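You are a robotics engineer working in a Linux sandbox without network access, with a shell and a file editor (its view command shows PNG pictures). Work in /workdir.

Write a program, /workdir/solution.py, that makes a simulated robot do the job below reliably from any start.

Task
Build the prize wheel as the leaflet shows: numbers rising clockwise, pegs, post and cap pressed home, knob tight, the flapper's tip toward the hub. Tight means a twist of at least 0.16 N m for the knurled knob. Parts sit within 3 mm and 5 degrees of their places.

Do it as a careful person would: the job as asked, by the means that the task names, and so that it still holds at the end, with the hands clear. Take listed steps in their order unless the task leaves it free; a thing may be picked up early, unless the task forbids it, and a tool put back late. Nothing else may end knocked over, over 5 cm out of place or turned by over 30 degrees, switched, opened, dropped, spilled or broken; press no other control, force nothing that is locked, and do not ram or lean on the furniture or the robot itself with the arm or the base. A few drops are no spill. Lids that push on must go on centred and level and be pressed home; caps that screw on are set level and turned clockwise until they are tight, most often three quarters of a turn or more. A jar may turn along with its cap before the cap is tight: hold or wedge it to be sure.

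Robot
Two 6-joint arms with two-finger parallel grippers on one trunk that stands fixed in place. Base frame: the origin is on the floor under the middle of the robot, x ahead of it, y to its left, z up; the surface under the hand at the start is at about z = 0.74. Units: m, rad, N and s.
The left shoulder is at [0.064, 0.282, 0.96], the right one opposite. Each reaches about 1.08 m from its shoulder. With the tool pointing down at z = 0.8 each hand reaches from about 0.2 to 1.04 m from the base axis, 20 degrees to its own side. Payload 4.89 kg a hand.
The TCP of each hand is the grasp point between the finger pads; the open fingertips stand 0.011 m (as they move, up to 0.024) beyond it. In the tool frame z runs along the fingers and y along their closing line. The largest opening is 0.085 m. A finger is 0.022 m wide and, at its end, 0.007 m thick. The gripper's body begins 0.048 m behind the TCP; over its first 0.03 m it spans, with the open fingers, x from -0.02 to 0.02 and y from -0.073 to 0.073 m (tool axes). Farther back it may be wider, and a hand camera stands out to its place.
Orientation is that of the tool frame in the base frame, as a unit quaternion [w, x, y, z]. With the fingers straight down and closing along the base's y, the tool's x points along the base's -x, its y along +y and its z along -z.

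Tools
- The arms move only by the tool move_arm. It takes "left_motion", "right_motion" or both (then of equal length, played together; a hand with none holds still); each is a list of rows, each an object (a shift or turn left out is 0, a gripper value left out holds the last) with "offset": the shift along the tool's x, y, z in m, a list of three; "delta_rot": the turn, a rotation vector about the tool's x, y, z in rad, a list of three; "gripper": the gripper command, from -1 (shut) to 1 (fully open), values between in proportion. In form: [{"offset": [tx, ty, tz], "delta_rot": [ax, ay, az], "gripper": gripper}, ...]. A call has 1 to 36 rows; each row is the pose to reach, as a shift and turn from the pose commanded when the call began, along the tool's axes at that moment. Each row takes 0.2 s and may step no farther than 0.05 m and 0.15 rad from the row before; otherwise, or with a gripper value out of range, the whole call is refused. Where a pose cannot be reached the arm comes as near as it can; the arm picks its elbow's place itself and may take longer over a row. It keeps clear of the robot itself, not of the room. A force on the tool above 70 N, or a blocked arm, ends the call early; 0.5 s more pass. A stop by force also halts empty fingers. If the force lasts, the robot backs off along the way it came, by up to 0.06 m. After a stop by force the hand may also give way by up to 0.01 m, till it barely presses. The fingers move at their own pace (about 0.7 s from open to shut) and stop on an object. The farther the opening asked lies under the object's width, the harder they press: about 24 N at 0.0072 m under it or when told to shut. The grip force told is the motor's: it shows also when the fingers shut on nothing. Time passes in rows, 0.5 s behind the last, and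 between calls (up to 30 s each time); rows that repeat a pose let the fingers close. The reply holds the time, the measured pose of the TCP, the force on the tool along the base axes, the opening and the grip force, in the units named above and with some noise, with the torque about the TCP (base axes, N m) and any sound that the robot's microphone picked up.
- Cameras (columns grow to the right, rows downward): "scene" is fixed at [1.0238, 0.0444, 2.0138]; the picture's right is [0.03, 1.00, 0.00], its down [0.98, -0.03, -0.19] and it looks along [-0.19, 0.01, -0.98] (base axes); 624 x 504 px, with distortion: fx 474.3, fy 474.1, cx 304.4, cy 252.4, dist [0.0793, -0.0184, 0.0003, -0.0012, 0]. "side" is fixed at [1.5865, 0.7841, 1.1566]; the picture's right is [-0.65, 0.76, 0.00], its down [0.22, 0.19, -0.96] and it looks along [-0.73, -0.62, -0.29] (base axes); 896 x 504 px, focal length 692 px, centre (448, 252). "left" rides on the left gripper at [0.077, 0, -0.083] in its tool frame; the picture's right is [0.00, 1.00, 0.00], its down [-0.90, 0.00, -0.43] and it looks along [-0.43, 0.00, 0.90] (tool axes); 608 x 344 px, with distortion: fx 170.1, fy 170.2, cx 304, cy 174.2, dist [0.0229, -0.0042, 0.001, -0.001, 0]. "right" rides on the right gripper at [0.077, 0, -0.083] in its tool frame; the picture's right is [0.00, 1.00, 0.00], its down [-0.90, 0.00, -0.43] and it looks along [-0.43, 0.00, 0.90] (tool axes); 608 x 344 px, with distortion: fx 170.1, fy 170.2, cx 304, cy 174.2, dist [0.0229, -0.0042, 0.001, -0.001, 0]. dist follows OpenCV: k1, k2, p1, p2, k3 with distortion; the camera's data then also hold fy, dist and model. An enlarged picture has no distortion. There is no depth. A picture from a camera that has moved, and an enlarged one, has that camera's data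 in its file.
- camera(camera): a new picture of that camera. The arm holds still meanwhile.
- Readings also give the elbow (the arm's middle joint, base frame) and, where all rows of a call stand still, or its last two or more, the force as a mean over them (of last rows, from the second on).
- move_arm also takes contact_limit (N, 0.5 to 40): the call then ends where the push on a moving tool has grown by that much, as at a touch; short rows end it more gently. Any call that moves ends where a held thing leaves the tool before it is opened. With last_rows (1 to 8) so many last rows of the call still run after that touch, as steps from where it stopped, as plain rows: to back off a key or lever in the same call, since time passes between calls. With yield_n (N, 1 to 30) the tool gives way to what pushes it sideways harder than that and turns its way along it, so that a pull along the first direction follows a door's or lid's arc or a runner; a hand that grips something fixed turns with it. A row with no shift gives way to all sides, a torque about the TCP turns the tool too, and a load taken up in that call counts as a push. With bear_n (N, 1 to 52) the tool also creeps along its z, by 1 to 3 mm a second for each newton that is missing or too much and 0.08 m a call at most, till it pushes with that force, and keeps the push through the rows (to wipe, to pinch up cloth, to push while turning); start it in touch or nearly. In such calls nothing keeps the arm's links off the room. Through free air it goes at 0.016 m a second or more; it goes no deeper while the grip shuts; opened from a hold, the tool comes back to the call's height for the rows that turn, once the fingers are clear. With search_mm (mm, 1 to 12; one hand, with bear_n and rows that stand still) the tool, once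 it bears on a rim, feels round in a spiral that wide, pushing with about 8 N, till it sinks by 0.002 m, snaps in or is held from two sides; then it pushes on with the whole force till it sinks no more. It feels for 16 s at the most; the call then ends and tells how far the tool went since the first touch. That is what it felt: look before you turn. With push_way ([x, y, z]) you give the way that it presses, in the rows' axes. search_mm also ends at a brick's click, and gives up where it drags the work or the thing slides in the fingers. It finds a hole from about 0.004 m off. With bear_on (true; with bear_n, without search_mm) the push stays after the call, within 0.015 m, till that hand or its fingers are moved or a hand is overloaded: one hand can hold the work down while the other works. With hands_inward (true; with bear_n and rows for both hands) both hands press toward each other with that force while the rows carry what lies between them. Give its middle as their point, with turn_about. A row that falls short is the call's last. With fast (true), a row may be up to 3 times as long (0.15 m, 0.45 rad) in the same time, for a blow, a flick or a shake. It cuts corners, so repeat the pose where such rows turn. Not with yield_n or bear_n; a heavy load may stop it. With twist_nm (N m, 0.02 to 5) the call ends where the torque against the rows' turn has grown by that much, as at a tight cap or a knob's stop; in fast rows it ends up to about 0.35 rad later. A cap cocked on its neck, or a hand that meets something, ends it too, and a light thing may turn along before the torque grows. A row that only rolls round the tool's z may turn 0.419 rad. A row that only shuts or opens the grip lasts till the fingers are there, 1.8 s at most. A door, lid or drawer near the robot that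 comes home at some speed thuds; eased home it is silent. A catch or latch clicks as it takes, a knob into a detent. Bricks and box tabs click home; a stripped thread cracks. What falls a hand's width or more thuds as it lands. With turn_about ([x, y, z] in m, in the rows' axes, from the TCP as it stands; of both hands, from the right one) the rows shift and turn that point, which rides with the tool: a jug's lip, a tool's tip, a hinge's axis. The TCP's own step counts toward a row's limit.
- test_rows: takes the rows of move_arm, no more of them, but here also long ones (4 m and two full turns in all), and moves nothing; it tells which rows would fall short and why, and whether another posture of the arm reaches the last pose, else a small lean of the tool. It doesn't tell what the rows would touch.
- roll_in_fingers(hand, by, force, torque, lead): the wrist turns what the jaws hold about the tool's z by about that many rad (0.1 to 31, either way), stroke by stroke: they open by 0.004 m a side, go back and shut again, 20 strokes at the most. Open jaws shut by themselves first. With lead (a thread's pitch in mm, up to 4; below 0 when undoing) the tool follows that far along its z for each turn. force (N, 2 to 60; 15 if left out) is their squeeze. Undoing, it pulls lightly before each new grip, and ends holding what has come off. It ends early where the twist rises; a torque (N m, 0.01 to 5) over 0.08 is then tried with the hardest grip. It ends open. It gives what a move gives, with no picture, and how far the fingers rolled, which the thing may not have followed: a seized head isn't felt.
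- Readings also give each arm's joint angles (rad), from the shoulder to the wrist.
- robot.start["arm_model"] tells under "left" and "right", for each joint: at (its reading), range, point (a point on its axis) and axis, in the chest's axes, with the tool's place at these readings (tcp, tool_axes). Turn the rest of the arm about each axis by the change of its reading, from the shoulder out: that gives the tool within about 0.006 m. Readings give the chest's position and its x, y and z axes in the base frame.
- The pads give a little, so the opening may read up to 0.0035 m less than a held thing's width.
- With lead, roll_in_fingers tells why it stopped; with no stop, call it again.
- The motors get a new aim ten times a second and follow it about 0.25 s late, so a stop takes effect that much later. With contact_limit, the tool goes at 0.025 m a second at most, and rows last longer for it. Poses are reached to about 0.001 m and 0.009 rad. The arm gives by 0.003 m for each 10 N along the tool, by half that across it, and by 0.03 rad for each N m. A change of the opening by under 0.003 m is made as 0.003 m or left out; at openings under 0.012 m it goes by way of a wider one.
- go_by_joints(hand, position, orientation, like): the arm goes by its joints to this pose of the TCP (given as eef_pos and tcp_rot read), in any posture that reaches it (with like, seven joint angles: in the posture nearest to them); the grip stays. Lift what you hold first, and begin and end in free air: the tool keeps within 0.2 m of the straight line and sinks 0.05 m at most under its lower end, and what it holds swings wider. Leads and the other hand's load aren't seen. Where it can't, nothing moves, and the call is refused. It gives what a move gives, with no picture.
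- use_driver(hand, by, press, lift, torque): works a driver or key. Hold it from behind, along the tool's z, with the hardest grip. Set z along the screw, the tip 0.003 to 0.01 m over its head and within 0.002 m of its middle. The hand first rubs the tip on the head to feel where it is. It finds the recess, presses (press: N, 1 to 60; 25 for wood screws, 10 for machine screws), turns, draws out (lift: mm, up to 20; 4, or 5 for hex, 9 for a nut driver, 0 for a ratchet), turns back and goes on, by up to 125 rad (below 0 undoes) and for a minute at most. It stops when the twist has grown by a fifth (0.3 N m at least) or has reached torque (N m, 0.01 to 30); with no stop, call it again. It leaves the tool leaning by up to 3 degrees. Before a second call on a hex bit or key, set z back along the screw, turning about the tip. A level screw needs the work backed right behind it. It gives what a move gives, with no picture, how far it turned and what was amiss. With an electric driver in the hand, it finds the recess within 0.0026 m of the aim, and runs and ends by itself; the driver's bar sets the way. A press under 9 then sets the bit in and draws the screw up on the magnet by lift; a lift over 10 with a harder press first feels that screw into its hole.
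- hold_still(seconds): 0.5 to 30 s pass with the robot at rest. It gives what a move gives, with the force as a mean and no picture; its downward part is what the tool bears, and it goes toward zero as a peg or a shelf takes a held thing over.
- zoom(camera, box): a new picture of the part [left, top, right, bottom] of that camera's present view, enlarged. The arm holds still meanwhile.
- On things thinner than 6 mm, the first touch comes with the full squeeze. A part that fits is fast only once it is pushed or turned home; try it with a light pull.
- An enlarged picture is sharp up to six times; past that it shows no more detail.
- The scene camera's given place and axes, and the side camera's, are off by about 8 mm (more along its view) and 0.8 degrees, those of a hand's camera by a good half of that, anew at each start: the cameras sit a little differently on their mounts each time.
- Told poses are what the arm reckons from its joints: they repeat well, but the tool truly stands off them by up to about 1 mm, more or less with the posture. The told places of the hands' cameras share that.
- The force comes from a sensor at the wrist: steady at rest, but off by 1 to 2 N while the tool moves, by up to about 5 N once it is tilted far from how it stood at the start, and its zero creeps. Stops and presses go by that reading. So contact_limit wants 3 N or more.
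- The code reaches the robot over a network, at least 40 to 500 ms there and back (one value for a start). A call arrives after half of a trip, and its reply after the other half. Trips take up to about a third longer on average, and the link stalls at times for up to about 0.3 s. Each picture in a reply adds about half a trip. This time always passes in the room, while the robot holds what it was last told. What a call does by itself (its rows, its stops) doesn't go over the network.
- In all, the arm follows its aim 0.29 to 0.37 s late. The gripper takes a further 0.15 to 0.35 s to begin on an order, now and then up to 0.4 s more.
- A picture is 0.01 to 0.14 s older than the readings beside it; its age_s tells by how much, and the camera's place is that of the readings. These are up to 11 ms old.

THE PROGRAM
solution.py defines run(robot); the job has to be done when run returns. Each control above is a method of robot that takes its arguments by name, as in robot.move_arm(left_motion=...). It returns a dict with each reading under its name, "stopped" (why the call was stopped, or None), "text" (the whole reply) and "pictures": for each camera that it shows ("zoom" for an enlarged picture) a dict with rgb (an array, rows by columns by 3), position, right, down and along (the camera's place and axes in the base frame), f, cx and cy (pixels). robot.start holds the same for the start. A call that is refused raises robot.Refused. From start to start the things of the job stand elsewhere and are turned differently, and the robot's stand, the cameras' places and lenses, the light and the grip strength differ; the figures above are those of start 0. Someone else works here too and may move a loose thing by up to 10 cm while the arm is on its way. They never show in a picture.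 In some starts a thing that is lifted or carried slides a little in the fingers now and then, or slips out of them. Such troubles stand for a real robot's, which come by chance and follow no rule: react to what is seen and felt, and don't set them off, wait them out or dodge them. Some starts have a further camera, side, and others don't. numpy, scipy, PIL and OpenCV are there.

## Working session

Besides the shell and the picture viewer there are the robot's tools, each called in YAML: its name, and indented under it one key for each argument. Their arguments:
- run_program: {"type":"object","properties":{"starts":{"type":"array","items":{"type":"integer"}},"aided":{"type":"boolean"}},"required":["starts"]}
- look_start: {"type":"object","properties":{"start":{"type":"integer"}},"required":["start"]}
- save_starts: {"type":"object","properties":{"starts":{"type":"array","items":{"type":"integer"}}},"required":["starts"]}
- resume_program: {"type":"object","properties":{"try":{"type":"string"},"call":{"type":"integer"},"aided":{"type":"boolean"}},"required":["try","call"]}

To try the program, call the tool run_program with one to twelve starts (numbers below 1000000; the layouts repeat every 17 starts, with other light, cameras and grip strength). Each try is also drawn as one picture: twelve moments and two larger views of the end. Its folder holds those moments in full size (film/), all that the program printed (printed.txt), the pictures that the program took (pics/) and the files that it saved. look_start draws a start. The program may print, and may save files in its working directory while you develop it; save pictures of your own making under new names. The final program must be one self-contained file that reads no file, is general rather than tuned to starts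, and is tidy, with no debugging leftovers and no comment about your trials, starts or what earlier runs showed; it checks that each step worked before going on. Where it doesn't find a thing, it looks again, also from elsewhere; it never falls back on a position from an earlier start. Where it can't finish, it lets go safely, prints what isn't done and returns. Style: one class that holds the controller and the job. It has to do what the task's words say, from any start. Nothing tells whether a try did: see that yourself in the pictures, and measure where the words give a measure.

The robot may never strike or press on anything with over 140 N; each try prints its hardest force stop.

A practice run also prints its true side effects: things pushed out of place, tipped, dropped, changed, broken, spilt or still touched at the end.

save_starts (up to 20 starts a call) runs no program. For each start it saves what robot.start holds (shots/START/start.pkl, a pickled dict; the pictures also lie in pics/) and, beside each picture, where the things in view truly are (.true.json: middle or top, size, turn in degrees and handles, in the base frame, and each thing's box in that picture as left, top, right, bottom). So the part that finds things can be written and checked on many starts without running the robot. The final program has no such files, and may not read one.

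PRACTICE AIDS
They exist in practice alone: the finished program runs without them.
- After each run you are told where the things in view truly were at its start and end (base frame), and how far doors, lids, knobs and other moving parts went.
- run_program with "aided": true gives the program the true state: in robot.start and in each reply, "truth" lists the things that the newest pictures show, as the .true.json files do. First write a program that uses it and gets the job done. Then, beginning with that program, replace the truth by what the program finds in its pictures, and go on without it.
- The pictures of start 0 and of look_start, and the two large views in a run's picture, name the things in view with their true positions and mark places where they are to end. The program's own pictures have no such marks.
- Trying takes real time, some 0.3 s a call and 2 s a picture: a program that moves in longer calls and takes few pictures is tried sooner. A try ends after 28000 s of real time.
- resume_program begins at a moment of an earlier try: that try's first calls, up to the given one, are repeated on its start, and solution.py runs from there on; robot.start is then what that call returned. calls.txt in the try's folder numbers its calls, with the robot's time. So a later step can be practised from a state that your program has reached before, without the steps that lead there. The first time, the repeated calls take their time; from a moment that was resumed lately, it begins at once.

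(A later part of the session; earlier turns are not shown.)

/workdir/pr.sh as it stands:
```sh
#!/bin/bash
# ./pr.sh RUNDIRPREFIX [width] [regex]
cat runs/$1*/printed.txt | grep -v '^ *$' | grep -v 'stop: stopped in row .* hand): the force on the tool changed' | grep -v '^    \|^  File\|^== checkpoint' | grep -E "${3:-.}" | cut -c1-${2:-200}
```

run_program:
  starts: [204,205,206,207,208,209,210,211,213,218,219,220]

```text
start 204: the program ran to its end; ended at 1126 s after 653 calls; force stops 0; side effects: none; picture: runs/043_start204/film.png
truly, at the start (base frame, m): thrust bearing middle [0.986, 0.152, 0.745], turned -78.0 degrees; wooden wheel middle [0.892, -0.356, 0.752], turned -171.0 degrees; red segment middle [0.587, 0.289, 0.746], turned -137.0 degrees; yellow segment middle [0.529, 0.459, 0.746], turned -18.0 degrees; green segment middle [0.694, 0.461, 0.746], turned -76.0 degrees; white segment middle [0.73, 0.288, 0.746], turned 101.0 degrees; blue segment middle [0.933, 0.394, 0.746], turned 153.0 degrees; orange segment middle [0.903, 0.281, 0.746], turned -147.0 degrees; hub cover middle [0.48, -0.439, 0.748], turned 178.0 degrees; red flapper middle [0.706, 0.197, 0.745], turned 40.0 degrees; brass peg middle [0.805, -0.167, 0.745], turned 94.0 degrees; brass peg middle [0.597, -0.317, 0.745], turned -128.0 degrees; brass peg middle [0.566, 0.095, 0.745], turned 177.0 degrees; brass peg middle [0.668, -0.164, 0.745], turned -170.0 degrees; brass peg middle [0.622, -0.095, 0.745], turned -81.0 degrees; brass peg middle [0.606, -0.248, 0.745], turned 66.0 degrees
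truly, at the end (base frame, m): thrust bearing middle [0.741, -0.04, 0.767], turned -4.0 degrees; wooden wheel middle [0.74, -0.04, 0.784], turned 90.0 degrees; red segment middle [0.803, -0.076, 0.79], turned 60.0 degrees; yellow segment middle [0.74, -0.112, 0.79], turned 0.0 degrees; green segment middle [0.678, -0.076, 0.79], turned -61.0 degrees; white segment middle [0.679, -0.004, 0.79], turned -120.0 degrees; blue segment middle [0.741, 0.031, 0.79], turned 180.0 degrees; orange segment middle [0.803, -0.004, 0.79], turned 120.0 degrees; hub cover middle [0.739, -0.04, 0.804], turned -152.0 degrees; red flapper middle [0.74, 0.088, 0.801], turned 90.0 degrees; brass peg middle [0.685, -0.134, 0.792], turned -64.0 degrees; brass peg middle [0.687, 0.055, 0.792], turned 125.0 degrees; brass peg middle [0.796, 0.054, 0.792], turned 2.0 degrees; brass peg middle [0.794, -0.135, 0.792], turned -22.0 degrees; brass peg middle [0.85, -0.041, 0.792], turned -30.0 degrees; brass peg middle [0.631, -0.04, 0.792], turned 98.0 degrees
mmanded pose now li
[642] heard snap cap
[642 1111s] touched cap [-0.06 -0.35  0.75  3.46  2.    5.12] [-0.1  0.  -0.3]
[644 1114s] pressed cap 12 True [ 0.04 -0.45 -0.05  1.73  1.    5.12] [-2.8  0.9  9.4]
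[648 1118s] locate wheel 1 (741.4 -39.2 31.3 h-0.2 t0.0) v176
[649 1118s] inspect cap 1 (740.7 102.6 67.1 h90.0 t0.9) v177 [-0.53  0.22  0.56  7.03 14.87 -0.  ]
[651 1121s] locate wheel 0.9375 (741.0 -39.4 31.0 h-0.3 t0.0) v178
[652 1121s] inspect flapper 0.9878 (740.7 103.1 56.4 h-90.7 t0.0) v179 [ -0.03  -0.22  -0.14   0.     0.   -10.59]
The prize wheel is built.
real 1536 s, 653 calls

start 205: the program ran to its end; ended at 1220 s after 781 calls; force stops 0; side effects: none; picture: runs/043_start205/film.png
truly, at the start (base frame, m): thrust bearing middle [0.416, -0.331, 0.745], turned -111.0 degrees; wooden wheel middle [0.553, 0.374, 0.752], turned 71.0 degrees; red segment middle [0.54, -0.505, 0.746], turned -9.0 degrees; yellow segment middle [0.701, -0.556, 0.746], turned 90.0 degrees; green segment middle [0.725, -0.283, 0.746], turned 172.0 degrees; white segment middle [0.532, -0.267, 0.746], turned -104.0 degrees; blue segment middle [0.767, -0.437, 0.746], turned -172.0 degrees; orange segment middle [0.385, -0.014, 0.746], turned 103.0 degrees; hub cover middle [0.866, 0.307, 0.748], turned 25.0 degrees; red flapper middle [0.746, -0.157, 0.745], turned -77.0 degrees; brass peg middle [0.805, -0.071, 0.745], turned -124.0 degrees; brass peg middle [0.691, 0.109, 0.745], turned 161.0 degrees; brass peg middle [0.537, 0.127, 0.745], turned -147.0 degrees; brass peg middle [0.635, -0.22, 0.745], turned -87.0 degrees; brass peg middle [0.469, -0.14, 0.745], turned 80.0 degrees; brass peg middle [0.817, -0.291, 0.745], turned 50.0 degrees
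truly, at the end (base frame, m): thrust bearing middle [0.61, -0.01, 0.767], turned -110.0 degrees; wooden wheel middle [0.61, -0.01, 0.784], turned -87.0 degrees; red segment middle [0.545, 0.022, 0.79], turned -118.0 degrees; yellow segment middle [0.606, 0.061, 0.79], turned -177.0 degrees; green segment middle [0.67, 0.03, 0.79], turned 124.0 degrees; white segment middle [0.673, -0.043, 0.79], turned 63.0 degrees; blue segment middle [0.613, -0.082, 0.79], turned 3.0 degrees; orange segment middle [0.549, -0.049, 0.79], turned -57.0 degrees; hub cover middle [0.61, -0.01, 0.804], turned -4.0 degrees; red flapper middle [0.61, -0.137, 0.801], turned -90.0 degrees; brass peg middle [0.56, -0.107, 0.792], turned -43.0 degrees; brass peg middle [0.718, -0.004, 0.792], turned 26.0 degrees; brass peg middle [0.669, -0.102, 0.793], turned -134.0 degrees; brass peg middle [0.659, 0.087, 0.792], turned 76.0 degrees; brass peg middle [0.501, -0.016, 0.792], turned -159.0 degrees; brass peg middle [0.55, 0.081, 0.792], turned 65.0 degrees
mmanded pose now l
[768] heard snap cap
[768 1205s] touched cap [0.49 0.4  0.59 1.58 1.22 5.06] [-0.1 -0.2  0. ]
[770 1208s] pressed cap 12 True [ 0.49  0.4  -0.21  3.67 -4.75  3.48] [-1.3 -0.3 12.9]
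[775 1213s] locate wheel 0.9834 (607.4 -9.1 30.7 h-176.8 t0.0) v199
[776 1213s] inspect cap 0.9259 (608.7 -152.4 67.0 h-89.6 t0.6) v200 [ 0.72  0.15  0.77 -4.18 -9.57  0.  ]
[778 1216s] locate wheel 0.979 (607.8 -9.9 30.8 h-176.8 t0.0) v201
[779 1216s] inspect flapper 0.9756 (608.3 -152.3 56.1 h90.7 t0.0) v202 [-0.56  0.25 -0.1   0.    0.    6.52]
The prize wheel is built.
real 1681 s, 781 calls

start 206: the program ran to its end; ended at 1377 s after 715 calls; force stops 0; side effects: none; picture: runs/043_start206/film.png
truly, at the start (base frame, m): thrust bearing middle [0.976, 0.154, 0.745], turned -106.0 degrees; wooden wheel middle [0.827, -0.462, 0.752], turned 86.0 degrees; red segment middle [0.794, 0.141, 0.746], turned 80.0 degrees; yellow segment middle [0.762, 0.296, 0.746], turned -156.0 degrees; green segment middle [0.936, 0.294, 0.746], turned -174.0 degrees; white segment middle [0.714, 0.172, 0.746], turned 87.0 degrees; blue segment middle [0.862, 0.425, 0.746], turned 171.0 degrees; orange segment middle [0.591, 0.32, 0.746], turned 54.0 degrees; hub cover middle [0.525, -0.465, 0.748], turned 61.0 degrees; red flapper middle [0.467, 0.148, 0.745], turned 132.0 degrees; brass peg middle [0.691, -0.29, 0.745], turned -151.0 degrees; brass peg middle [0.587, -0.136, 0.745], turned 39.0 degrees; brass peg middle [0.664, -0.222, 0.745], turned -108.0 degrees; brass peg middle [0.676, 0.068, 0.745], turned -167.0 degrees; brass peg middle [0.861, 0.054, 0.745], turned 23.0 degrees; brass peg middle [0.663, -0.056, 0.745], turned 53.0 degrees
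truly, at the end (base frame, m): thrust bearing middle [0.79, -0.14, 0.767], turned -56.0 degrees; wooden wheel middle [0.79, -0.14, 0.784], turned -33.0 degrees; red segment middle [0.85, -0.179, 0.79], turned 57.0 degrees; yellow segment middle [0.785, -0.211, 0.79], turned -3.0 degrees; green segment middle [0.726, -0.172, 0.79], turned -63.0 degrees; white segment middle [0.73, -0.101, 0.79], turned -123.0 degrees; blue segment middle [0.794, -0.067, 0.79], turned 176.0 degrees; orange segment middle [0.855, -0.107, 0.79], turned 117.0 degrees; hub cover middle [0.79, -0.139, 0.804], turned 91.0 degrees; red flapper middle [0.79, -0.013, 0.801], turned 90.0 degrees; brass peg middle [0.898, -0.146, 0.792], turned -90.0 degrees; brass peg middle [0.85, -0.049, 0.792], turned 90.0 degrees; brass peg middle [0.73, -0.231, 0.792], turned -88.0 degrees; brass peg middle [0.681, -0.133, 0.792], turned 155.0 degrees; brass peg middle [0.838, -0.237, 0.792], turned -137.0 degrees; brass peg middle [0.741, -0.042, 0.792], turned 99.0 degrees
he commanded pose now l
[704] heard snap cap
[704 1359s] touched cap [ 0.49  0.12  0.36 -1.59 -1.21  4.99] [0.  0.  0.2]
[706 1363s] pressed cap 12 True [ 0.29  0.12 -0.34 -0.38 -2.8   4.99] [-2.6 -1.5 13. ]
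[710 1367s] locate wheel 0.9877 (788.9 -139.8 31.0 h-63.3 t0.0) v180
[711 1367s] inspect cap 0.9815 (789.5 1.5 66.9 h89.8 t0.2) v181 [-0.26  0.05  0.48  3.83 -0.62 -0.  ]
[713 1371s] locate wheel 1 (789.0 -140.3 30.8 h-63.2 t0.0) v182
[714 1371s] inspect flapper 0.9762 (789.3 1.4 56.4 h-90.8 t0.0) v183 [ 0.35 -0.26 -0.08  0.    0.   -3.76]
The prize wheel is built.
real 1720 s, 715 calls

start 207: the program ran to its end; ended at 1393 s after 733 calls; force stops 0; side effects: none; picture: runs/043_start207/film.png
truly, at the start (base frame, m): thrust bearing middle [0.604, 0.272, 0.745], turned 124.0 degrees; wooden wheel middle [0.815, -0.356, 0.752], turned 45.0 degrees; red segment middle [0.695, 0.282, 0.746], turned 70.0 degrees; yellow segment middle [0.545, 0.463, 0.746], turned -15.0 degrees; green segment middle [0.889, 0.33, 0.746], turned -174.0 degrees; white segment middle [0.438, 0.269, 0.746], turned 66.0 degrees; blue segment middle [0.767, 0.446, 0.746], turned -41.0 degrees; orange segment middle [0.904, 0.123, 0.746], turned 104.0 degrees; hub cover middle [0.504, -0.427, 0.748], turned 161.0 degrees; red flapper middle [0.67, 0.424, 0.745], turned -178.0 degrees; brass peg middle [0.593, -0.328, 0.745], turned -154.0 degrees; brass peg middle [0.494, -0.079, 0.745], turned 46.0 degrees; brass peg middle [0.492, -0.101, 0.745], turned -161.0 degrees; brass peg middle [0.531, -0.312, 0.745], turned -33.0 degrees; brass peg middle [0.622, 0.164, 0.745], turned -46.0 degrees; brass peg middle [0.528, 0.077, 0.745], turned 81.0 degrees
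truly, at the end (base frame, m): thrust bearing middle [0.69, -0.04, 0.767], turned 107.0 degrees; wooden wheel middle [0.69, -0.04, 0.784], turned 148.0 degrees; red segment middle [0.75, -0.077, 0.79], turned 58.0 degrees; yellow segment middle [0.687, -0.111, 0.79], turned -2.0 degrees; green segment middle [0.627, -0.074, 0.79], turned -61.0 degrees; white segment middle [0.629, -0.002, 0.79], turned -122.0 degrees; blue segment middle [0.692, 0.031, 0.79], turned 178.0 degrees; orange segment middle [0.753, -0.006, 0.79], turned 118.0 degrees; hub cover middle [0.69, -0.039, 0.804], turned -169.0 degrees; red flapper middle [0.69, 0.087, 0.801], turned 89.0 degrees; brass peg middle [0.632, -0.133, 0.792], turned -171.0 degrees; brass peg middle [0.747, 0.053, 0.792], turned 17.0 degrees; brass peg middle [0.638, 0.056, 0.792], turned 120.0 degrees; brass peg middle [0.799, -0.043, 0.792], turned -47.0 degrees; brass peg middle [0.581, -0.037, 0.792], turned -155.0 degrees; brass peg middle [0.741, -0.136, 0.792], turned -18.0 degrees
commanded pose now l
[721 1374s] touched cap [-0.03  0.12  0.86 -2.8   0.38  0.15] [-0.6  0.2  1.2]
[723] heard snap cap
[723 1378s] pressed cap 12 True [-0.03  0.22 -0.54 -1.59 -1.21  0.15] [-2.6 -1.7 11. ]
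[728 1383s] locate wheel 1 (687.2 -39.7 31.4 h178.2 t0.0) v195
[729 1383s] inspect cap 0.963 (688.4 102.0 66.8 h89.7 t0.5) v196 [-0.05  0.16  0.37  6.09  6.1   0.  ]
[731 1386s] locate wheel 0.989 (687.3 -40.0 31.4 h178.3 t0.0) v197
[732 1386s] inspect flapper 0.9622 (688.6 101.6 56.5 h-90.8 t0.0) v198 [ 0.49  0.05  0.04  0.    0.   -2.08]
The prize wheel is built.
real 1787 s, 733 calls

start 208: the program ran to its end; ended at 1370 s after 688 calls; force stops 0; side effects: none; picture: runs/043_start208/film.png
truly, at the start (base frame, m): thrust bearing middle [0.838, 0.269, 0.745], turned 108.0 degrees; wooden wheel middle [0.964, -0.426, 0.752], turned -37.0 degrees; red segment middle [0.999, 0.02, 0.746], turned 147.0 degrees; yellow segment middle [0.733, 0.332, 0.746], turned 89.0 degrees; green segment middle [0.987, 0.363, 0.746], turned 11.0 degrees; white segment middle [0.522, 0.197, 0.746], turned 96.0 degrees; blue segment middle [0.538, 0.331, 0.746], turned 1.0 degrees; orange segment middle [0.694, 0.094, 0.746], turned 75.0 degrees; hub cover middle [0.707, -0.469, 0.748], turned 95.0 degrees; red flapper middle [0.604, -0.012, 0.745], turned 180.0 degrees; brass peg middle [0.665, -0.068, 0.745], turned -98.0 degrees; brass peg middle [0.751, -0.353, 0.745], turned -67.0 degrees; brass peg middle [0.914, -0.071, 0.745], turned 105.0 degrees; brass peg middle [0.702, -0.293, 0.745], turned 158.0 degrees; brass peg middle [0.431, -0.411, 0.745], turned 151.0 degrees; brass peg middle [0.83, 0.078, 0.745], turned 52.0 degrees
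truly, at the end (base frame, m): thrust bearing middle [0.79, -0.14, 0.767], turned 136.0 degrees; wooden wheel middle [0.79, -0.14, 0.784], turned -85.0 degrees; red segment middle [0.855, -0.17, 0.79], turned 64.0 degrees; yellow segment middle [0.795, -0.211, 0.79], turned 5.0 degrees; green segment middle [0.731, -0.18, 0.79], turned -56.0 degrees; white segment middle [0.725, -0.109, 0.79], turned -115.0 degrees; blue segment middle [0.784, -0.068, 0.79], turned -176.0 degrees; orange segment middle [0.849, -0.099, 0.79], turned 125.0 degrees; hub cover middle [0.79, -0.14, 0.804], turned 124.0 degrees; red flapper middle [0.789, -0.013, 0.801], turned 90.0 degrees; brass peg middle [0.743, -0.238, 0.792], turned 178.0 degrees; brass peg middle [0.898, -0.131, 0.792], turned -29.0 degrees; brass peg middle [0.681, -0.148, 0.792], turned -28.0 degrees; brass peg middle [0.852, -0.23, 0.792], turned -94.0 degrees; brass peg middle [0.837, -0.041, 0.792], turned 31.0 degrees; brass peg middle [0.728, -0.05, 0.792], turned 172.0 degrees
 commanded pose now li
[676] heard snap cap
[676 1352s] touched cap [-0.2  -0.16  0.53  4.49  3.44  1.03] [0.2 0.5 0. ]
[678 1355s] pressed cap 12 True [ 0.   -0.26  0.13  3.97 -0.53  1.03] [-1.6  1.2 10.9]
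[683 1361s] locate wheel 0.9535 (789.8 -140.0 30.9 h4.6 t0.0) v176
[684 1361s] inspect cap 0.9815 (790.2 2.3 66.3 h89.9 t0.6) v177 [ 0.21 -0.47  0.04  7.97 -7.87  0.  ]
[686 1364s] locate wheel 0.9175 (789.5 -140.0 31.2 h4.7 t0.0) v178
[687 1364s] inspect flapper 0.9512 (789.4 2.1 56.2 h-90.7 t0.0) v179 [-0.   -0.31 -0.1   0.    0.   -7.52]
The prize wheel is built.
real 1642 s, 688 calls

start 209: the program ran to its end; ended at 1243 s after 639 calls; force stops 0; side effects: none; picture: runs/043_start209/film.png
truly, at the start (base frame, m): thrust bearing middle [0.85, 0.263, 0.745], turned -99.0 degrees; wooden wheel middle [0.938, -0.329, 0.752], turned 37.0 degrees; red segment middle [0.725, 0.292, 0.746], turned 81.0 degrees; yellow segment middle [0.621, 0.488, 0.746], turned -3.0 degrees; green segment middle [0.739, 0.47, 0.746], turned 27.0 degrees; white segment middle [0.502, 0.32, 0.746], turned -56.0 degrees; blue segment middle [0.603, 0.367, 0.746], turned 96.0 degrees; orange segment middle [0.946, 0.374, 0.746], turned -178.0 degrees; hub cover middle [0.558, -0.486, 0.748], turned -159.0 degrees; red flapper middle [0.916, 0.045, 0.745], turned 127.0 degrees; brass peg middle [0.516, -0.255, 0.745], turned 11.0 degrees; brass peg middle [0.622, -0.347, 0.745], turned 167.0 degrees; brass peg middle [0.884, -0.02, 0.745], turned 70.0 degrees; brass peg middle [0.871, -0.072, 0.745], turned 68.0 degrees; brass peg middle [0.687, -0.17, 0.745], turned 28.0 degrees; brass peg middle [0.903, -0.119, 0.745], turned 44.0 degrees
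truly, at the end (base frame, m): thrust bearing middle [0.74, -0.04, 0.767], turned -114.0 degrees; wooden wheel middle [0.74, -0.04, 0.784], turned 145.0 degrees; red segment middle [0.799, -0.081, 0.79], turned 55.0 degrees; yellow segment middle [0.734, -0.112, 0.79], turned -5.0 degrees; green segment middle [0.675, -0.071, 0.79], turned -65.0 degrees; white segment middle [0.681, 0.001, 0.79], turned -124.0 degrees; blue segment middle [0.746, 0.031, 0.79], turned 175.0 degrees; orange segment middle [0.805, -0.01, 0.79], turned 115.0 degrees; hub cover middle [0.74, -0.04, 0.804], turned -115.0 degrees; red flapper middle [0.74, 0.087, 0.801], turned 90.0 degrees; brass peg middle [0.678, -0.13, 0.792], turned -171.0 degrees; brass peg middle [0.694, 0.058, 0.792], turned 150.0 degrees; brass peg middle [0.787, -0.139, 0.792], turned -65.0 degrees; brass peg middle [0.849, -0.05, 0.792], turned -45.0 degrees; brass peg middle [0.803, 0.049, 0.792], turned 14.0 degrees; brass peg middle [0.632, -0.031, 0.792], turned -136.0 degrees
anded pose now l
[627 1224s] touched cap [ 0.43 -0.2   2.17  0.86 -4.39 -5.26] [0.1 0.2 1.7]
[629] heard snap cap
[629 1227s] pressed cap 12 True [ 0.83 -0.1   0.97  1.72 -8.78 -5.26] [-1.6 -0.8 10.9]
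[634 1232s] locate wheel 0.9987 (740.2 -40.7 31.7 h175.5 t0.0) v172
[635 1232s] inspect cap 0.9815 (739.3 101.7 66.8 h90.3 t0.5) v173 [-0.08 -0.08  0.4   4.48  8.47 -0.  ]
[637 1236s] locate wheel 0.9938 (740.5 -40.6 31.6 h175.6 t0.0) v174
[638 1236s] inspect flapper 0.9524 (738.9 101.5 56.4 h-89.7 t0.0) v175 [ 0.34 -0.25 -0.01  0.    0.    0.1 ]
The prize wheel is built.
real 1551 s, 639 calls

start 210: the program ran to its end; ended at 1435 s after 706 calls; force stops 0; side effects: none; picture: runs/043_start210/film.png
truly, at the start (base frame, m): thrust bearing middle [0.653, 0.111, 0.745], turned -78.0 degrees; wooden wheel middle [0.82, -0.474, 0.752], turned 84.0 degrees; red segment middle [0.911, 0.077, 0.746], turned 167.0 degrees; yellow segment middle [0.555, 0.198, 0.746], turned -64.0 degrees; green segment middle [0.847, 0.216, 0.746], turned -19.0 degrees; white segment middle [0.686, 0.203, 0.746], turned -17.0 degrees; blue segment middle [1.002, 0.364, 0.746], turned -14.0 degrees; orange segment middle [1.036, 0.174, 0.746], turned 97.0 degrees; hub cover middle [0.595, -0.476, 0.748], turned 112.0 degrees; red flapper middle [0.795, 0.104, 0.745], turned -69.0 degrees; brass peg middle [0.666, -0.08, 0.745], turned 93.0 degrees; brass peg middle [0.704, 0.066, 0.745], turned 81.0 degrees; brass peg middle [0.607, -0.039, 0.745], turned -126.0 degrees; brass peg middle [0.591, 0.047, 0.745], turned 158.0 degrees; brass peg middle [0.741, 0.063, 0.745], turned -80.0 degrees; brass peg middle [0.726, 0.12, 0.745], turned -157.0 degrees
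truly, at the end (base frame, m): thrust bearing middle [0.79, -0.14, 0.767], turned -130.0 degrees; wooden wheel middle [0.79, -0.14, 0.784], turned 31.0 degrees; red segment middle [0.853, -0.175, 0.79], turned 61.0 degrees; yellow segment middle [0.791, -0.211, 0.79], turned 1.0 degrees; green segment middle [0.727, -0.176, 0.79], turned -59.0 degrees; white segment middle [0.728, -0.105, 0.79], turned -119.0 degrees; blue segment middle [0.789, -0.068, 0.79], turned -179.0 degrees; orange segment middle [0.852, -0.103, 0.79], turned 120.0 degrees; hub cover middle [0.79, -0.139, 0.804], turned 142.0 degrees; red flapper middle [0.79, -0.013, 0.801], turned 90.0 degrees; brass peg middle [0.736, -0.235, 0.792], turned -161.0 degrees; brass peg middle [0.843, -0.045, 0.792], turned 105.0 degrees; brass peg middle [0.846, -0.234, 0.792], turned -132.0 degrees; brass peg middle [0.899, -0.139, 0.792], turned 77.0 degrees; brass peg middle [0.734, -0.046, 0.792], turned 73.0 degrees; brass peg middle [0.681, -0.141, 0.792], turned -168.0 degrees
he commanded pose now li
[694] heard snap cap
[694 1415s] touched cap [ 0.77 -0.06  1.02  1.22  1.58 -5.06] [-0.1  0.2  0. ]
[696 1418s] pressed cap 12 True [-0.13  0.34  0.42  1.58 -1.22 -2.26] [-2.6  1.7 10.7]
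[701 1424s] locate wheel 0.9381 (789.5 -140.8 31.2 h0.8 t0.0) v179
[702 1424s] inspect cap 1 (789.6 2.2 67.4 h89.7 t0.2) v180 [ 0.68  0.63  1.1  -3.07 -1.73  0.  ]
[704 1428s] locate wheel 0.9276 (789.8 -140.1 31.1 h0.7 t0.0) v181
[705 1428s] inspect flapper 0.9756 (790.1 2.1 56.2 h-90.6 t0.0) v182 [-0.53 -0.14 -0.11  0.    0.   -3.13]
The prize wheel is built.
real 1860 s, 706 calls

start 211: the program ran to its end; ended at 980 s after 517 calls; force stops 0; side effects: none; picture: runs/043_start211/film.png
truly, at the start (base frame, m): thrust bearing middle [0.666, 0.153, 0.745], turned -102.0 degrees; wooden wheel middle [0.957, -0.355, 0.752], turned 163.0 degrees; red segment middle [0.879, 0.238, 0.746], turned 107.0 degrees; yellow segment middle [1.06, 0.324, 0.746], turned -113.0 degrees; green segment middle [0.88, 0.374, 0.746], turned -176.0 degrees; white segment middle [0.566, 0.213, 0.746], turned 70.0 degrees; blue segment middle [0.706, 0.347, 0.746], turned -32.0 degrees; orange segment middle [1.069, 0.171, 0.746], turned -86.0 degrees; hub cover middle [0.509, -0.391, 0.748], turned 26.0 degrees; red flapper middle [0.606, 0.109, 0.745], turned -100.0 degrees; brass peg middle [0.625, 0.043, 0.745], turned 107.0 degrees; brass peg middle [0.757, -0.34, 0.745], turned 28.0 degrees; brass peg middle [0.952, -0.033, 0.745], turned -34.0 degrees; brass peg middle [0.672, -0.142, 0.745], turned -96.0 degrees; brass peg middle [0.658, -0.335, 0.745], turned -93.0 degrees; brass peg middle [0.699, -0.298, 0.745], turned 88.0 degrees
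truly, at the end (base frame, m): thrust bearing middle [0.79, -0.09, 0.767], turned -135.0 degrees; wooden wheel middle [0.79, -0.09, 0.784], turned 164.0 degrees; red segment middle [0.773, -0.021, 0.79], turned -166.0 degrees; yellow segment middle [0.842, -0.04, 0.79], turned 135.0 degrees; green segment middle [0.859, -0.109, 0.79], turned 74.0 degrees; white segment middle [0.808, -0.159, 0.79], turned 14.0 degrees; blue segment middle [0.739, -0.14, 0.79], turned -46.0 degrees; orange segment middle [0.721, -0.07, 0.79], turned -106.0 degrees; hub cover middle [0.509, -0.391, 0.748], turned 26.0 degrees; red flapper middle [0.606, 0.109, 0.745], turned -100.0 degrees; brass peg middle [0.685, -0.117, 0.797], turned -118.0 degrees; brass peg middle [0.761, -0.195, 0.797], turned -122.0 degrees; brass peg middle [0.82, 0.015, 0.797], turned 129.0 degrees; brass peg middle [0.644, -0.067, 0.745], turned 0.0 degrees; brass peg middle [0.866, -0.167, 0.797], turned -81.0 degrees; brass peg middle [0.714, -0.012, 0.797], turned 108.0 degrees
.9965 (564.9 -70.3 -0.2 h0.0 t61.0) v093
== checkpoint 493 real 1027
Setback: no hand can take the peg 4.
[494 860s] work wheel 0.8926 (790.2 -89.3 31.7 h134.0 t0.0)
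[495 860s] locate leaflet 0.9965 (564.9 -70.3 -0.2 h0.0 t61.0) v094
== checkpoint 505 real 1048
Setback: no hand can take the peg 4.
[506 860s] work wheel 0.905 (790.1 -89.3 31.7 h134.0 t0.0)
[507 860s] locate leaflet 0.9967 (564.9 -70.3 -0.2 h0.0 t61.0) v095
== checkpoint 517 real 1071
Setback: no hand can take the peg 4.
Not done: peg 1, peg 2, peg 3, peg 4, peg 5, peg 6, cover, knob, post, flapper, cap.
real 1071 s, 517 calls

start 213: the program ran to its end; ended at 610 s after 475 calls; force stops 0; side effects: none; picture: runs/043_start213/film.png
truly, at the start (base frame, m): thrust bearing middle [0.991, -0.019, 0.745], turned -81.0 degrees; wooden wheel middle [0.918, -0.498, 0.752], turned -18.0 degrees; red segment middle [0.826, 0.111, 0.746], turned -89.0 degrees; yellow segment middle [0.668, 0.29, 0.746], turned -16.0 degrees; green segment middle [0.845, 0.319, 0.746], turned 87.0 degrees; white segment middle [1.039, 0.219, 0.746], turned -9.0 degrees; blue segment middle [0.964, 0.07, 0.746], turned -172.0 degrees; orange segment middle [0.933, 0.198, 0.746], turned 106.0 degrees; hub cover middle [0.666, -0.574, 0.748], turned 56.0 degrees; red flapper middle [0.72, 0.162, 0.745], turned -40.0 degrees; brass peg middle [0.738, -0.269, 0.745], turned -112.0 degrees; brass peg middle [0.654, -0.453, 0.745], turned -113.0 degrees; brass peg middle [0.667, -0.371, 0.745], turned 85.0 degrees; brass peg middle [0.593, -0.464, 0.745], turned -94.0 degrees; brass peg middle [1.02, -0.126, 0.745], turned 44.0 degrees; brass peg middle [0.645, -0.238, 0.745], turned 133.0 degrees
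truly, at the end (base frame, m): thrust bearing middle [0.84, -0.14, 0.767], turned -109.0 degrees; wooden wheel middle [0.84, -0.14, 0.784], turned -103.0 degrees; red segment middle [0.894, -0.189, 0.79], turned 47.0 degrees; yellow segment middle [0.824, -0.211, 0.79], turned -13.0 degrees; green segment middle [0.771, -0.162, 0.79], turned -73.0 degrees; white segment middle [0.788, -0.091, 0.79], turned -133.0 degrees; blue segment middle [0.857, -0.07, 0.79], turned 168.0 degrees; orange segment middle [0.91, -0.118, 0.79], turned 107.0 degrees; hub cover middle [0.666, -0.574, 0.748], turned 56.0 degrees; red flapper middle [0.72, 0.162, 0.745], turned -40.0 degrees; brass peg middle [0.734, -0.116, 0.797], turned -160.0 degrees; brass peg middle [0.766, -0.22, 0.797], turned -176.0 degrees; brass peg middle [0.915, -0.06, 0.797], turned 65.0 degrees; brass peg middle [0.872, -0.245, 0.797], turned -116.0 degrees; brass peg middle [1.065, -0.173, 0.745], turned 135.0 degrees; brass peg middle [0.808, -0.036, 0.797], turned 114.0 degrees
998 (611.6 -120.5 -0.4 h0.2 t61.0) v087
== checkpoint 451 real 745
Setback: no hand can take the peg 2.
[452 562s] work wheel 0.9335 (840.5 -140.6 31.8 h-73.2 t0.0)
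[453 562s] locate leaflet 0.9997 (611.5 -120.5 -0.4 h0.2 t61.0) v088
== checkpoint 463 real 762
Setback: no hand can take the peg 2.
[464 562s] work wheel 0.9451 (840.5 -140.6 31.8 h-73.2 t0.0)
[465 562s] locate leaflet 0.9997 (611.5 -120.5 -0.4 h0.2 t61.0) v089
== checkpoint 475 real 781
Setback: no hand can take the peg 2.
Not done: peg 1, peg 2, peg 3, peg 4, peg 5, peg 6, cover, knob, post, flapper, cap.
real 781 s, 475 calls

start 218: the program ran to its end; ended at 1198 s after 732 calls; force stops 0; side effects: none; picture: runs/043_start218/film.png
truly, at the start (base frame, m): thrust bearing middle [0.873, 0.122, 0.745], turned 90.0 degrees; wooden wheel middle [0.88, -0.363, 0.752], turned 91.0 degrees; red segment middle [0.969, 0.235, 0.746], turned 164.0 degrees; yellow segment middle [0.617, 0.41, 0.746], turned 174.0 degrees; green segment middle [0.775, 0.397, 0.746], turned 117.0 degrees; white segment middle [0.538, 0.251, 0.746], turned -13.0 degrees; blue segment middle [0.766, 0.191, 0.746], turned -174.0 degrees; orange segment middle [1.021, 0.363, 0.746], turned 152.0 degrees; hub cover middle [0.641, -0.492, 0.748], turned 32.0 degrees; red flapper middle [0.631, 0.014, 0.745], turned -95.0 degrees; brass peg middle [0.659, -0.376, 0.745], turned 107.0 degrees; brass peg middle [0.59, -0.191, 0.745], turned 26.0 degrees; brass peg middle [0.626, 0.105, 0.745], turned -3.0 degrees; brass peg middle [0.68, -0.227, 0.745], turned -133.0 degrees; brass peg middle [0.776, 0.129, 0.745], turned 142.0 degrees; brass peg middle [0.964, -0.11, 0.745], turned 33.0 degrees
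truly, at the end (base frame, m): thrust bearing middle [0.79, -0.09, 0.767], turned 69.0 degrees; wooden wheel middle [0.79, -0.09, 0.784], turned 30.0 degrees; red segment middle [0.853, -0.126, 0.79], turned 60.0 degrees; yellow segment middle [0.789, -0.162, 0.79], turned 0.0 degrees; green segment middle [0.728, -0.125, 0.79], turned -60.0 degrees; white segment middle [0.728, -0.054, 0.79], turned -120.0 degrees; blue segment middle [0.79, -0.018, 0.79], turned -180.0 degrees; orange segment middle [0.852, -0.053, 0.79], turned 120.0 degrees; hub cover middle [0.79, -0.09, 0.804], turned 61.0 degrees; red flapper middle [0.79, 0.037, 0.801], turned 90.0 degrees; brass peg middle [0.844, -0.184, 0.792], turned -106.0 degrees; brass peg middle [0.899, -0.09, 0.792], turned 53.0 degrees; brass peg middle [0.844, 0.005, 0.792], turned 101.0 degrees; brass peg middle [0.735, -0.184, 0.792], turned -153.0 degrees; brass peg middle [0.735, 0.005, 0.792], turned 73.0 degrees; brass peg middle [0.681, -0.089, 0.792], turned -3.0 degrees
ommanded pose now l
[719 1182s] touched cap [-0.13 -0.15  1.35  5.24 -3.55 -4.79] [0.1 0.9 1.4]
[721] heard snap cap
[721 1184s] pressed cap 12 True [-0.13 -0.05 -0.25  6.46 -5.14 -4.79] [-3.2 -1.4 12.6]
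[726 1189s] locate wheel 1 (788.9 -89.3 31.3 h-0.1 t0.0) v195
[727 1189s] inspect cap 0.9815 (789.4 52.0 66.7 h89.9 t0.5) v196 [-0.26 -0.08  0.31  4.41  8.5   0.  ]
[729 1192s] locate wheel 0.9927 (789.2 -89.2 31.2 h-0.2 t0.0) v197
[730 1192s] inspect flapper 0.9347 (789.3 52.4 56.3 h-91.3 t0.0) v198 [ -0.14   0.02  -0.1    0.     0.   -16.21]
The prize wheel is built.
real 1689 s, 732 calls

start 219: the program ran to its end; ended at 1451 s after 713 calls; force stops 0; side effects: none; picture: runs/043_start219/film.png
truly, at the start (base frame, m): thrust bearing middle [0.594, 0.078, 0.745], turned -174.0 degrees; wooden wheel middle [0.882, -0.487, 0.752], turned -138.0 degrees; red segment middle [0.779, 0.098, 0.746], turned 97.0 degrees; yellow segment middle [0.576, 0.307, 0.746], turned -112.0 degrees; green segment middle [0.759, 0.294, 0.746], turned -59.0 degrees; white segment middle [0.503, 0.18, 0.746], turned 32.0 degrees; blue segment middle [1.044, 0.1, 0.746], turned -92.0 degrees; orange segment middle [1.021, -0.038, 0.746], turned -110.0 degrees; hub cover middle [0.577, -0.566, 0.748], turned 36.0 degrees; red flapper middle [0.844, 0.04, 0.745], turned 89.0 degrees; brass peg middle [0.551, -0.453, 0.745], turned -124.0 degrees; brass peg middle [0.69, 0.007, 0.745], turned 71.0 degrees; brass peg middle [0.541, -0.301, 0.745], turned -146.0 degrees; brass peg middle [0.62, -0.464, 0.745], turned 1.0 degrees; brass peg middle [0.702, 0.07, 0.745], turned 47.0 degrees; brass peg middle [0.661, -0.413, 0.745], turned -9.0 degrees
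truly, at the end (base frame, m): thrust bearing middle [0.74, -0.19, 0.767], turned 165.0 degrees; wooden wheel middle [0.74, -0.19, 0.784], turned -30.0 degrees; red segment middle [0.802, -0.226, 0.79], turned 59.0 degrees; yellow segment middle [0.739, -0.262, 0.79], turned 0.0 degrees; green segment middle [0.678, -0.225, 0.79], turned -60.0 degrees; white segment middle [0.678, -0.154, 0.79], turned -120.0 degrees; blue segment middle [0.74, -0.119, 0.79], turned 180.0 degrees; orange segment middle [0.802, -0.154, 0.79], turned 119.0 degrees; hub cover middle [0.74, -0.19, 0.804], turned 81.0 degrees; red flapper middle [0.74, -0.063, 0.801], turned 90.0 degrees; brass peg middle [0.631, -0.189, 0.792], turned -153.0 degrees; brass peg middle [0.794, -0.096, 0.792], turned 100.0 degrees; brass peg middle [0.849, -0.191, 0.792], turned 32.0 degrees; brass peg middle [0.794, -0.285, 0.792], turned -77.0 degrees; brass peg middle [0.685, -0.095, 0.792], turned 108.0 degrees; brass peg middle [0.685, -0.284, 0.792], turned -133.0 degrees
pose now li
[701] heard snap cap
[701 1430s] touched cap [ 0.19 -0.04  0.53  1.22  1.58 -1.11] [ 0.1  0.4 -0.2]
[703 1434s] pressed cap 12 True [ 0.09 -0.24 -0.37  2.81  0.36 -1.11] [-2.9  2.2 11.3]
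[708 1440s] locate wheel 0.9436 (738.7 -190.8 31.3 h179.6 t0.0) v190
[709 1440s] inspect cap 0.9815 (740.0 -48.0 66.9 h89.6 t0.6) v191 [ 0.34  0.02  0.44  5.36 -9.83 -0.  ]
[711 1445s] locate wheel 0.8756 (739.3 -190.4 31.4 h179.6 t0.0) v192
[712 1445s] inspect flapper 0.9762 (740.5 -48.0 56.4 h-90.6 t0.0) v193 [-0.33  0.47 -0.09  0.    0.   -2.17]
The prize wheel is built.
real 1876 s, 713 calls

start 220: the program ran to its end; ended at 1239 s after 661 calls; force stops 0; side effects: none; picture: runs/043_start220/film.png
truly, at the start (base frame, m): thrust bearing middle [0.571, 0.083, 0.745], turned 156.0 degrees; wooden wheel middle [0.835, -0.448, 0.752], turned 117.0 degrees; red segment middle [0.964, 0.054, 0.746], turned -57.0 degrees; yellow segment middle [0.785, 0.266, 0.746], turned -45.0 degrees; green segment middle [0.763, 0.405, 0.746], turned 142.0 degrees; white segment middle [0.636, 0.192, 0.746], turned -74.0 degrees; blue segment middle [0.591, 0.294, 0.746], turned -178.0 degrees; orange segment middle [0.905, -0.201, 0.746], turned -105.0 degrees; hub cover middle [0.559, -0.562, 0.748], turned 16.0 degrees; red flapper middle [0.549, 0.162, 0.745], turned 156.0 degrees; brass peg middle [0.581, -0.017, 0.745], turned 108.0 degrees; brass peg middle [0.611, -0.142, 0.745], turned -32.0 degrees; brass peg middle [0.582, -0.389, 0.745], turned 131.0 degrees; brass peg middle [0.626, -0.276, 0.745], turned 107.0 degrees; brass peg middle [0.755, -0.255, 0.745], turned 50.0 degrees; brass peg middle [0.615, -0.049, 0.745], turned 94.0 degrees
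truly, at the end (base frame, m): thrust bearing middle [0.741, -0.14, 0.767], turned 70.0 degrees; wooden wheel middle [0.74, -0.14, 0.784], turned -86.0 degrees; red segment middle [0.804, -0.172, 0.79], turned 64.0 degrees; yellow segment middle [0.744, -0.212, 0.79], turned 4.0 degrees; green segment middle [0.68, -0.181, 0.79], turned -56.0 degrees; white segment middle [0.676, -0.109, 0.79], turned -116.0 degrees; blue segment middle [0.735, -0.069, 0.79], turned -176.0 degrees; orange segment middle [0.799, -0.1, 0.79], turned 124.0 degrees; hub cover middle [0.74, -0.14, 0.804], turned 61.0 degrees; red flapper middle [0.74, -0.013, 0.801], turned 90.0 degrees; brass peg middle [0.631, -0.148, 0.792], turned -134.0 degrees; brass peg middle [0.692, -0.238, 0.792], turned -64.0 degrees; brass peg middle [0.848, -0.133, 0.792], turned -5.0 degrees; brass peg middle [0.679, -0.05, 0.792], turned 95.0 degrees; brass peg middle [0.801, -0.231, 0.792], turned -95.0 degrees; brass peg middle [0.788, -0.042, 0.793], turned 21.0 degrees
e now li
[650] heard snap cap
[650 1225s] touched cap [-0.29  0.65  0.91 -0.27 -1.98  0.75] [-0.1  0.   0.3]
[652 1228s] pressed cap 12 True [ 0.01  0.35  0.41 -0.8  -5.95  0.75] [-2.7  1.5 11.5]
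[656 1232s] locate wheel 0.9476 (739.5 -140.8 31.2 h-116.1 t0.0) v173
[657 1232s] inspect cap 0.963 (739.7 2.1 66.7 h89.7 t1.0) v174 [  0.34   0.46   0.41  12.85 -12.64   0.  ]
[659 1234s] locate wheel 0.9219 (739.4 -140.7 31.3 h-116.1 t0.0) v175
[660 1234s] inspect flapper 0.9756 (739.9 1.6 56.2 h-90.1 t0.0) v176 [ 0.11 -0.32 -0.07  0.    0.    0.87]
The prize wheel is built.
real 1747 s, 661 calls
```

```bash
cd /workdir; for r in 211 213; do echo "=== $r"; ./pr.sh 043_start$r 170 'peg|Setback|DROP' | grep -v 'inspect\|load peg' | head -60; done; for r in runs/043*; do echo $r $(grep -c Setback $r/printed.txt) $(grep Setback $r/printed.txt | sort | uniq -c | sed 's/Setback: //' | tr -s ' \n' ' '); done
```

```text
=== 211
[59 125s] plan peg 3 left rough tilt -40 w6 cost 3.7 turn 0 [0.66 0.18]
[62 138s] locate peg 3 0.8637 (936.2 -21.8 4.8 h-34.0 t90.0) v006
[69 155s] laid peg 3 -0.09578
[71 158s] plan peg 6 right  tilt 0 w36 cost 2.5 turn 0 [0.68 0.09]
[74 167s] locate peg 6 1 (674.0 -124.0 4.9 h-96.5 t90.0) v007
Setback: the fingers missed the peg 6.
[92 182s] plan peg 4 left  tilt 0 w36 cost 2.9 turn 0 [0.63 0.45]
[94 205s] locate peg 4 0.6983 (644.1 -85.7 5.0 h93.3 t90.0) v010
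[267 556s] plan peg 2 left  tilt 45 w10 cost 0.2 turn 0 
[270 564s] locate peg 2 0.9346 (664.3 175.5 4.8 h-0.5 t90.0) v055
[279 584s] down peg 2 2.94 [0.1 0.1 1. ] [-0.44 -0.56 10.81 -4.98 -3.36 -3.7 ]
[280 587s] borne peg 2 0.4779 [-0.1  0.1  6.1]
[286 594s] plan peg 1 right  tilt 35 w10 cost 0.4 turn 0 
[289 605s] locate peg 1 0.8893 (741.0 -347.9 4.9 h27.4 t90.0) v060
[298 626s] down peg 1 3.126 [-0.4  1.   1.6] [ 0.    0.34 11.12 -1.97 -4.02  6.52]
[299 629s] borne peg 1 0.126 [-0.7  0.7  8.8]
[305 636s] plan peg 6 left  tilt 35 w10 cost 0.5 turn 0 
[308 648s] locate peg 6 0.9686 (697.9 -315.6 4.9 h88.1 t90.0) v065
[308 648s] locate peg 5 0.9459 (658.0 -316.9 4.9 h-93.5 t90.0) v066
[318 672s] down peg 6 2.322 [ 0.7 -0.3  1.9] [-0.26 -0.37 10.18 -4.84 -5.07 -1.39]
[319 675s] borne peg 6 0.1103 [-0.1  0.   5.9]
[324 680s] plan peg 5 right  tilt 45 w10 cost 0.5 turn 0 
[327 692s] locate peg 5 1 (658.6 -316.7 4.9 h-93.2 t90.0) v071
Setback: the peg 5 doesn't sit in the fingers as it should.
[340 723s] laid peg 5 26.39
[360 739s] plan peg 5 right  tilt 45 w10 cost 0.6 turn 0 
[362 759s] locate peg 5 0.9783 (715.6 -280.8 5.0 h-30.1 t90.0) v075
[372 780s] down peg 5 4.203 [-1.6  0.7  1.1] [ 0.02  1.2  12.07  4.71  7.79 -0.69]
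[373 784s] borne peg 5 -0.3362 [-2.   1.6  8. ]
[379 790s] plan peg 3 left  tilt 45 w10 cost 1.0 turn 0 
[382 802s] locate peg 3 0.9474 (630.0 26.3 4.8 h107.5 t90.0) v080
[391 822s] down peg 3 2.725 [ 0.  -0.1  1.1] [ -0.12  -0.08  10.64  -1.34 -10.04   0.17]
[392 825s] borne peg 3 0.697 [-0.3 -0.1  6.3]
Setback: no hand can take the peg 4.
Setback: no hand can take the peg 4.
Setback: no hand can take the peg 4.
Setback: no hand can take the peg 4.
Setback: no hand can take the peg 4.
Setback: no hand can take the peg 4.
Setback: no hand can take the peg 4.
Setback: no hand can take the peg 4.
Setback: no hand can take the peg 4.
Setback: no hand can take the peg 4.
Not done: peg 1, peg 2, peg 3, peg 4, peg 5, peg 6, cover, knob, post, flapper, cap.
=== 213
[63 96s] plan peg 2 right rough tilt -40 w6 cost 4.4 turn 0 [ 0.71 -0.48]
[66 108s] locate peg 2 0.9481 (1007.7 -138.6 4.8 h43.6 t90.0) v008
Setback: the fingers missed the peg 2.
[218 340s] plan peg 1 right  tilt 45 w10 cost 0.5 turn 0 
[222 352s] locate peg 1 0.9856 (661.0 -435.4 4.9 h-112.4 t90.0) v048
[232 369s] down peg 1 3.043 [0.2 0.7 1.5] [ 0.25  0.14 11.11 -2.43  2.02  0.78]
[233 371s] borne peg 1 0.6954 [0.3 0.8 7.8]
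[240 377s] plan peg 4 right  tilt 45 w10 cost 0.6 turn 0 
[243 385s] locate peg 4 0.9965 (745.0 -252.3 4.8 h-112.2 t90.0) v053
[253 402s] down peg 4 3.167 [0.3 0.1 0.8] [-0.19  0.21 11.13  0.93 -2.2  -5.85]
[254 404s] borne peg 4 -0.08403 [-0.8  0.1  8. ]
[259 408s] plan peg 6 right  tilt 45 w10 cost 0.7 turn 0 
[261 414s] locate peg 6 1 (665.5 -390.1 5.0 h85.1 t90.0) v058
[271 430s] down peg 6 3.267 [ 0.2 -0.7  1.9] [ 0.82  0.06 11.15 -8.84  4.37 -4.18]
[272 432s] borne peg 6 0.5512 [ 0.4 -0.7  6.4]
[278 437s] plan peg 3 right  tilt 0 w10 cost 3.1 turn 0 [0.59 0.23]
[281 445s] locate peg 3 0.986 (594.2 -446.2 4.9 h-94.4 t90.0) v064
[281 445s] plan peg 3 right  tilt 45 w10 cost 1.5 turn -60 
[290 460s] plan peg 3 right  tilt 45 w10 cost 0.4 turn 0 
[293 467s] locate peg 3 0.9886 (594.0 -445.3 4.9 h-94.4 t90.0) v067
[303 484s] down peg 3 3.938 [0.3 0.3 1.6] [ 0.4   0.03 11.87  1.63 -3.75 -2.36]
[304 486s] borne peg 3 1.111 [0.  0.7 8.2]
[310 491s] plan peg 5 right rough tilt 15 w10 cost 3.7 turn 0 [0.59 0.23]
[312 495s] locate peg 5 0.5092 (631.8 -251.5 4.9 h44.4 t90.0) v072
Setback: the peg 5 isn't where it was.
[326 500s] seek ['peg 5'] left
[336 500s] plan peg 5 left  tilt 20 w10 cost 3.0 turn 0 [0.64 0.37]
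[338 515s] locate peg 5 0.7356 (632.1 -250.7 4.8 h44.3 t90.0) v074
[344 528s] laid peg 5 -0.07826
[346 531s] plan peg 5 left  tilt 45 w10 cost 0.5 turn 0 
[348 533s] locate peg 5 0.9776 (640.0 371.5 4.7 h59.7 t90.0) v076
[358 548s] down peg 5 3.748 [ 0.7 -0.9  2. ] [ 0.   -0.69 11.56 -6.8  -5.19 -7.44]
[359 551s] borne peg 5 1.125 [ 0.7 -2.8  6.4]
Setback: no hand can take the peg 2.
Setback: no hand can take the peg 2.
Setback: no hand can take the peg 2.
Setback: no hand can take the peg 2.
Setback: no hand can take the peg 2.
Setback: no hand can take the peg 2.
Setback: no hand can take the peg 2.
Setback: no hand can take the peg 2.
Setback: no hand can take the peg 2.
Setback: no hand can take the peg 2.
Not done: peg 1, peg 2, peg 3, peg 4, peg 5, peg 6, cover, knob, post, flapper, cap.
runs/043_start204 1 1 the cap doesn't sit in the fingers as it should.
runs/043_start205 5 1 the fingers missed the segment 1. 1 the peg 2 isn't in its seat. 1 the segment 1 slipped out of the fingers. 1 the segment 3 slipped out of the fingers. 1 the segment 4 slipped out of the fingers.
runs/043_start206 3 1 the peg 1 slipped out of the fingers. 1 the segment 1 slipped out of the fingers. 1 the segment 4 slipped out of the fingers.
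runs/043_start207 5 1 the peg 1 doesn't go home. 1 the peg 1 slipped out of the fingers. 2 the peg 3 doesn't go home. 1 the segment 4 isn't where it was.
runs/043_start208 2 1 the fingers missed the peg 5. 1 the peg 6 isn't in its seat.
runs/043_start209 0
runs/043_start210 1 1 the peg 3 doesn't go home.
runs/043_start211 12 10 no hand can take the peg 4. 1 the fingers missed the peg 6. 1 the peg 5 doesn't sit in the fingers as it should.
runs/043_start213 12 10 no hand can take the peg 2. 1 the fingers missed the peg 2. 1 the peg 5 isn't where it was.
runs/043_start218 3 1 the fingers missed the peg 3. 2 the peg 4 doesn't go home.
runs/043_start219 2 1 the peg 2 doesn't go home. 1 the peg 4 doesn't go home.
runs/043_start220 1 1 the peg 6 doesn't go home.
```

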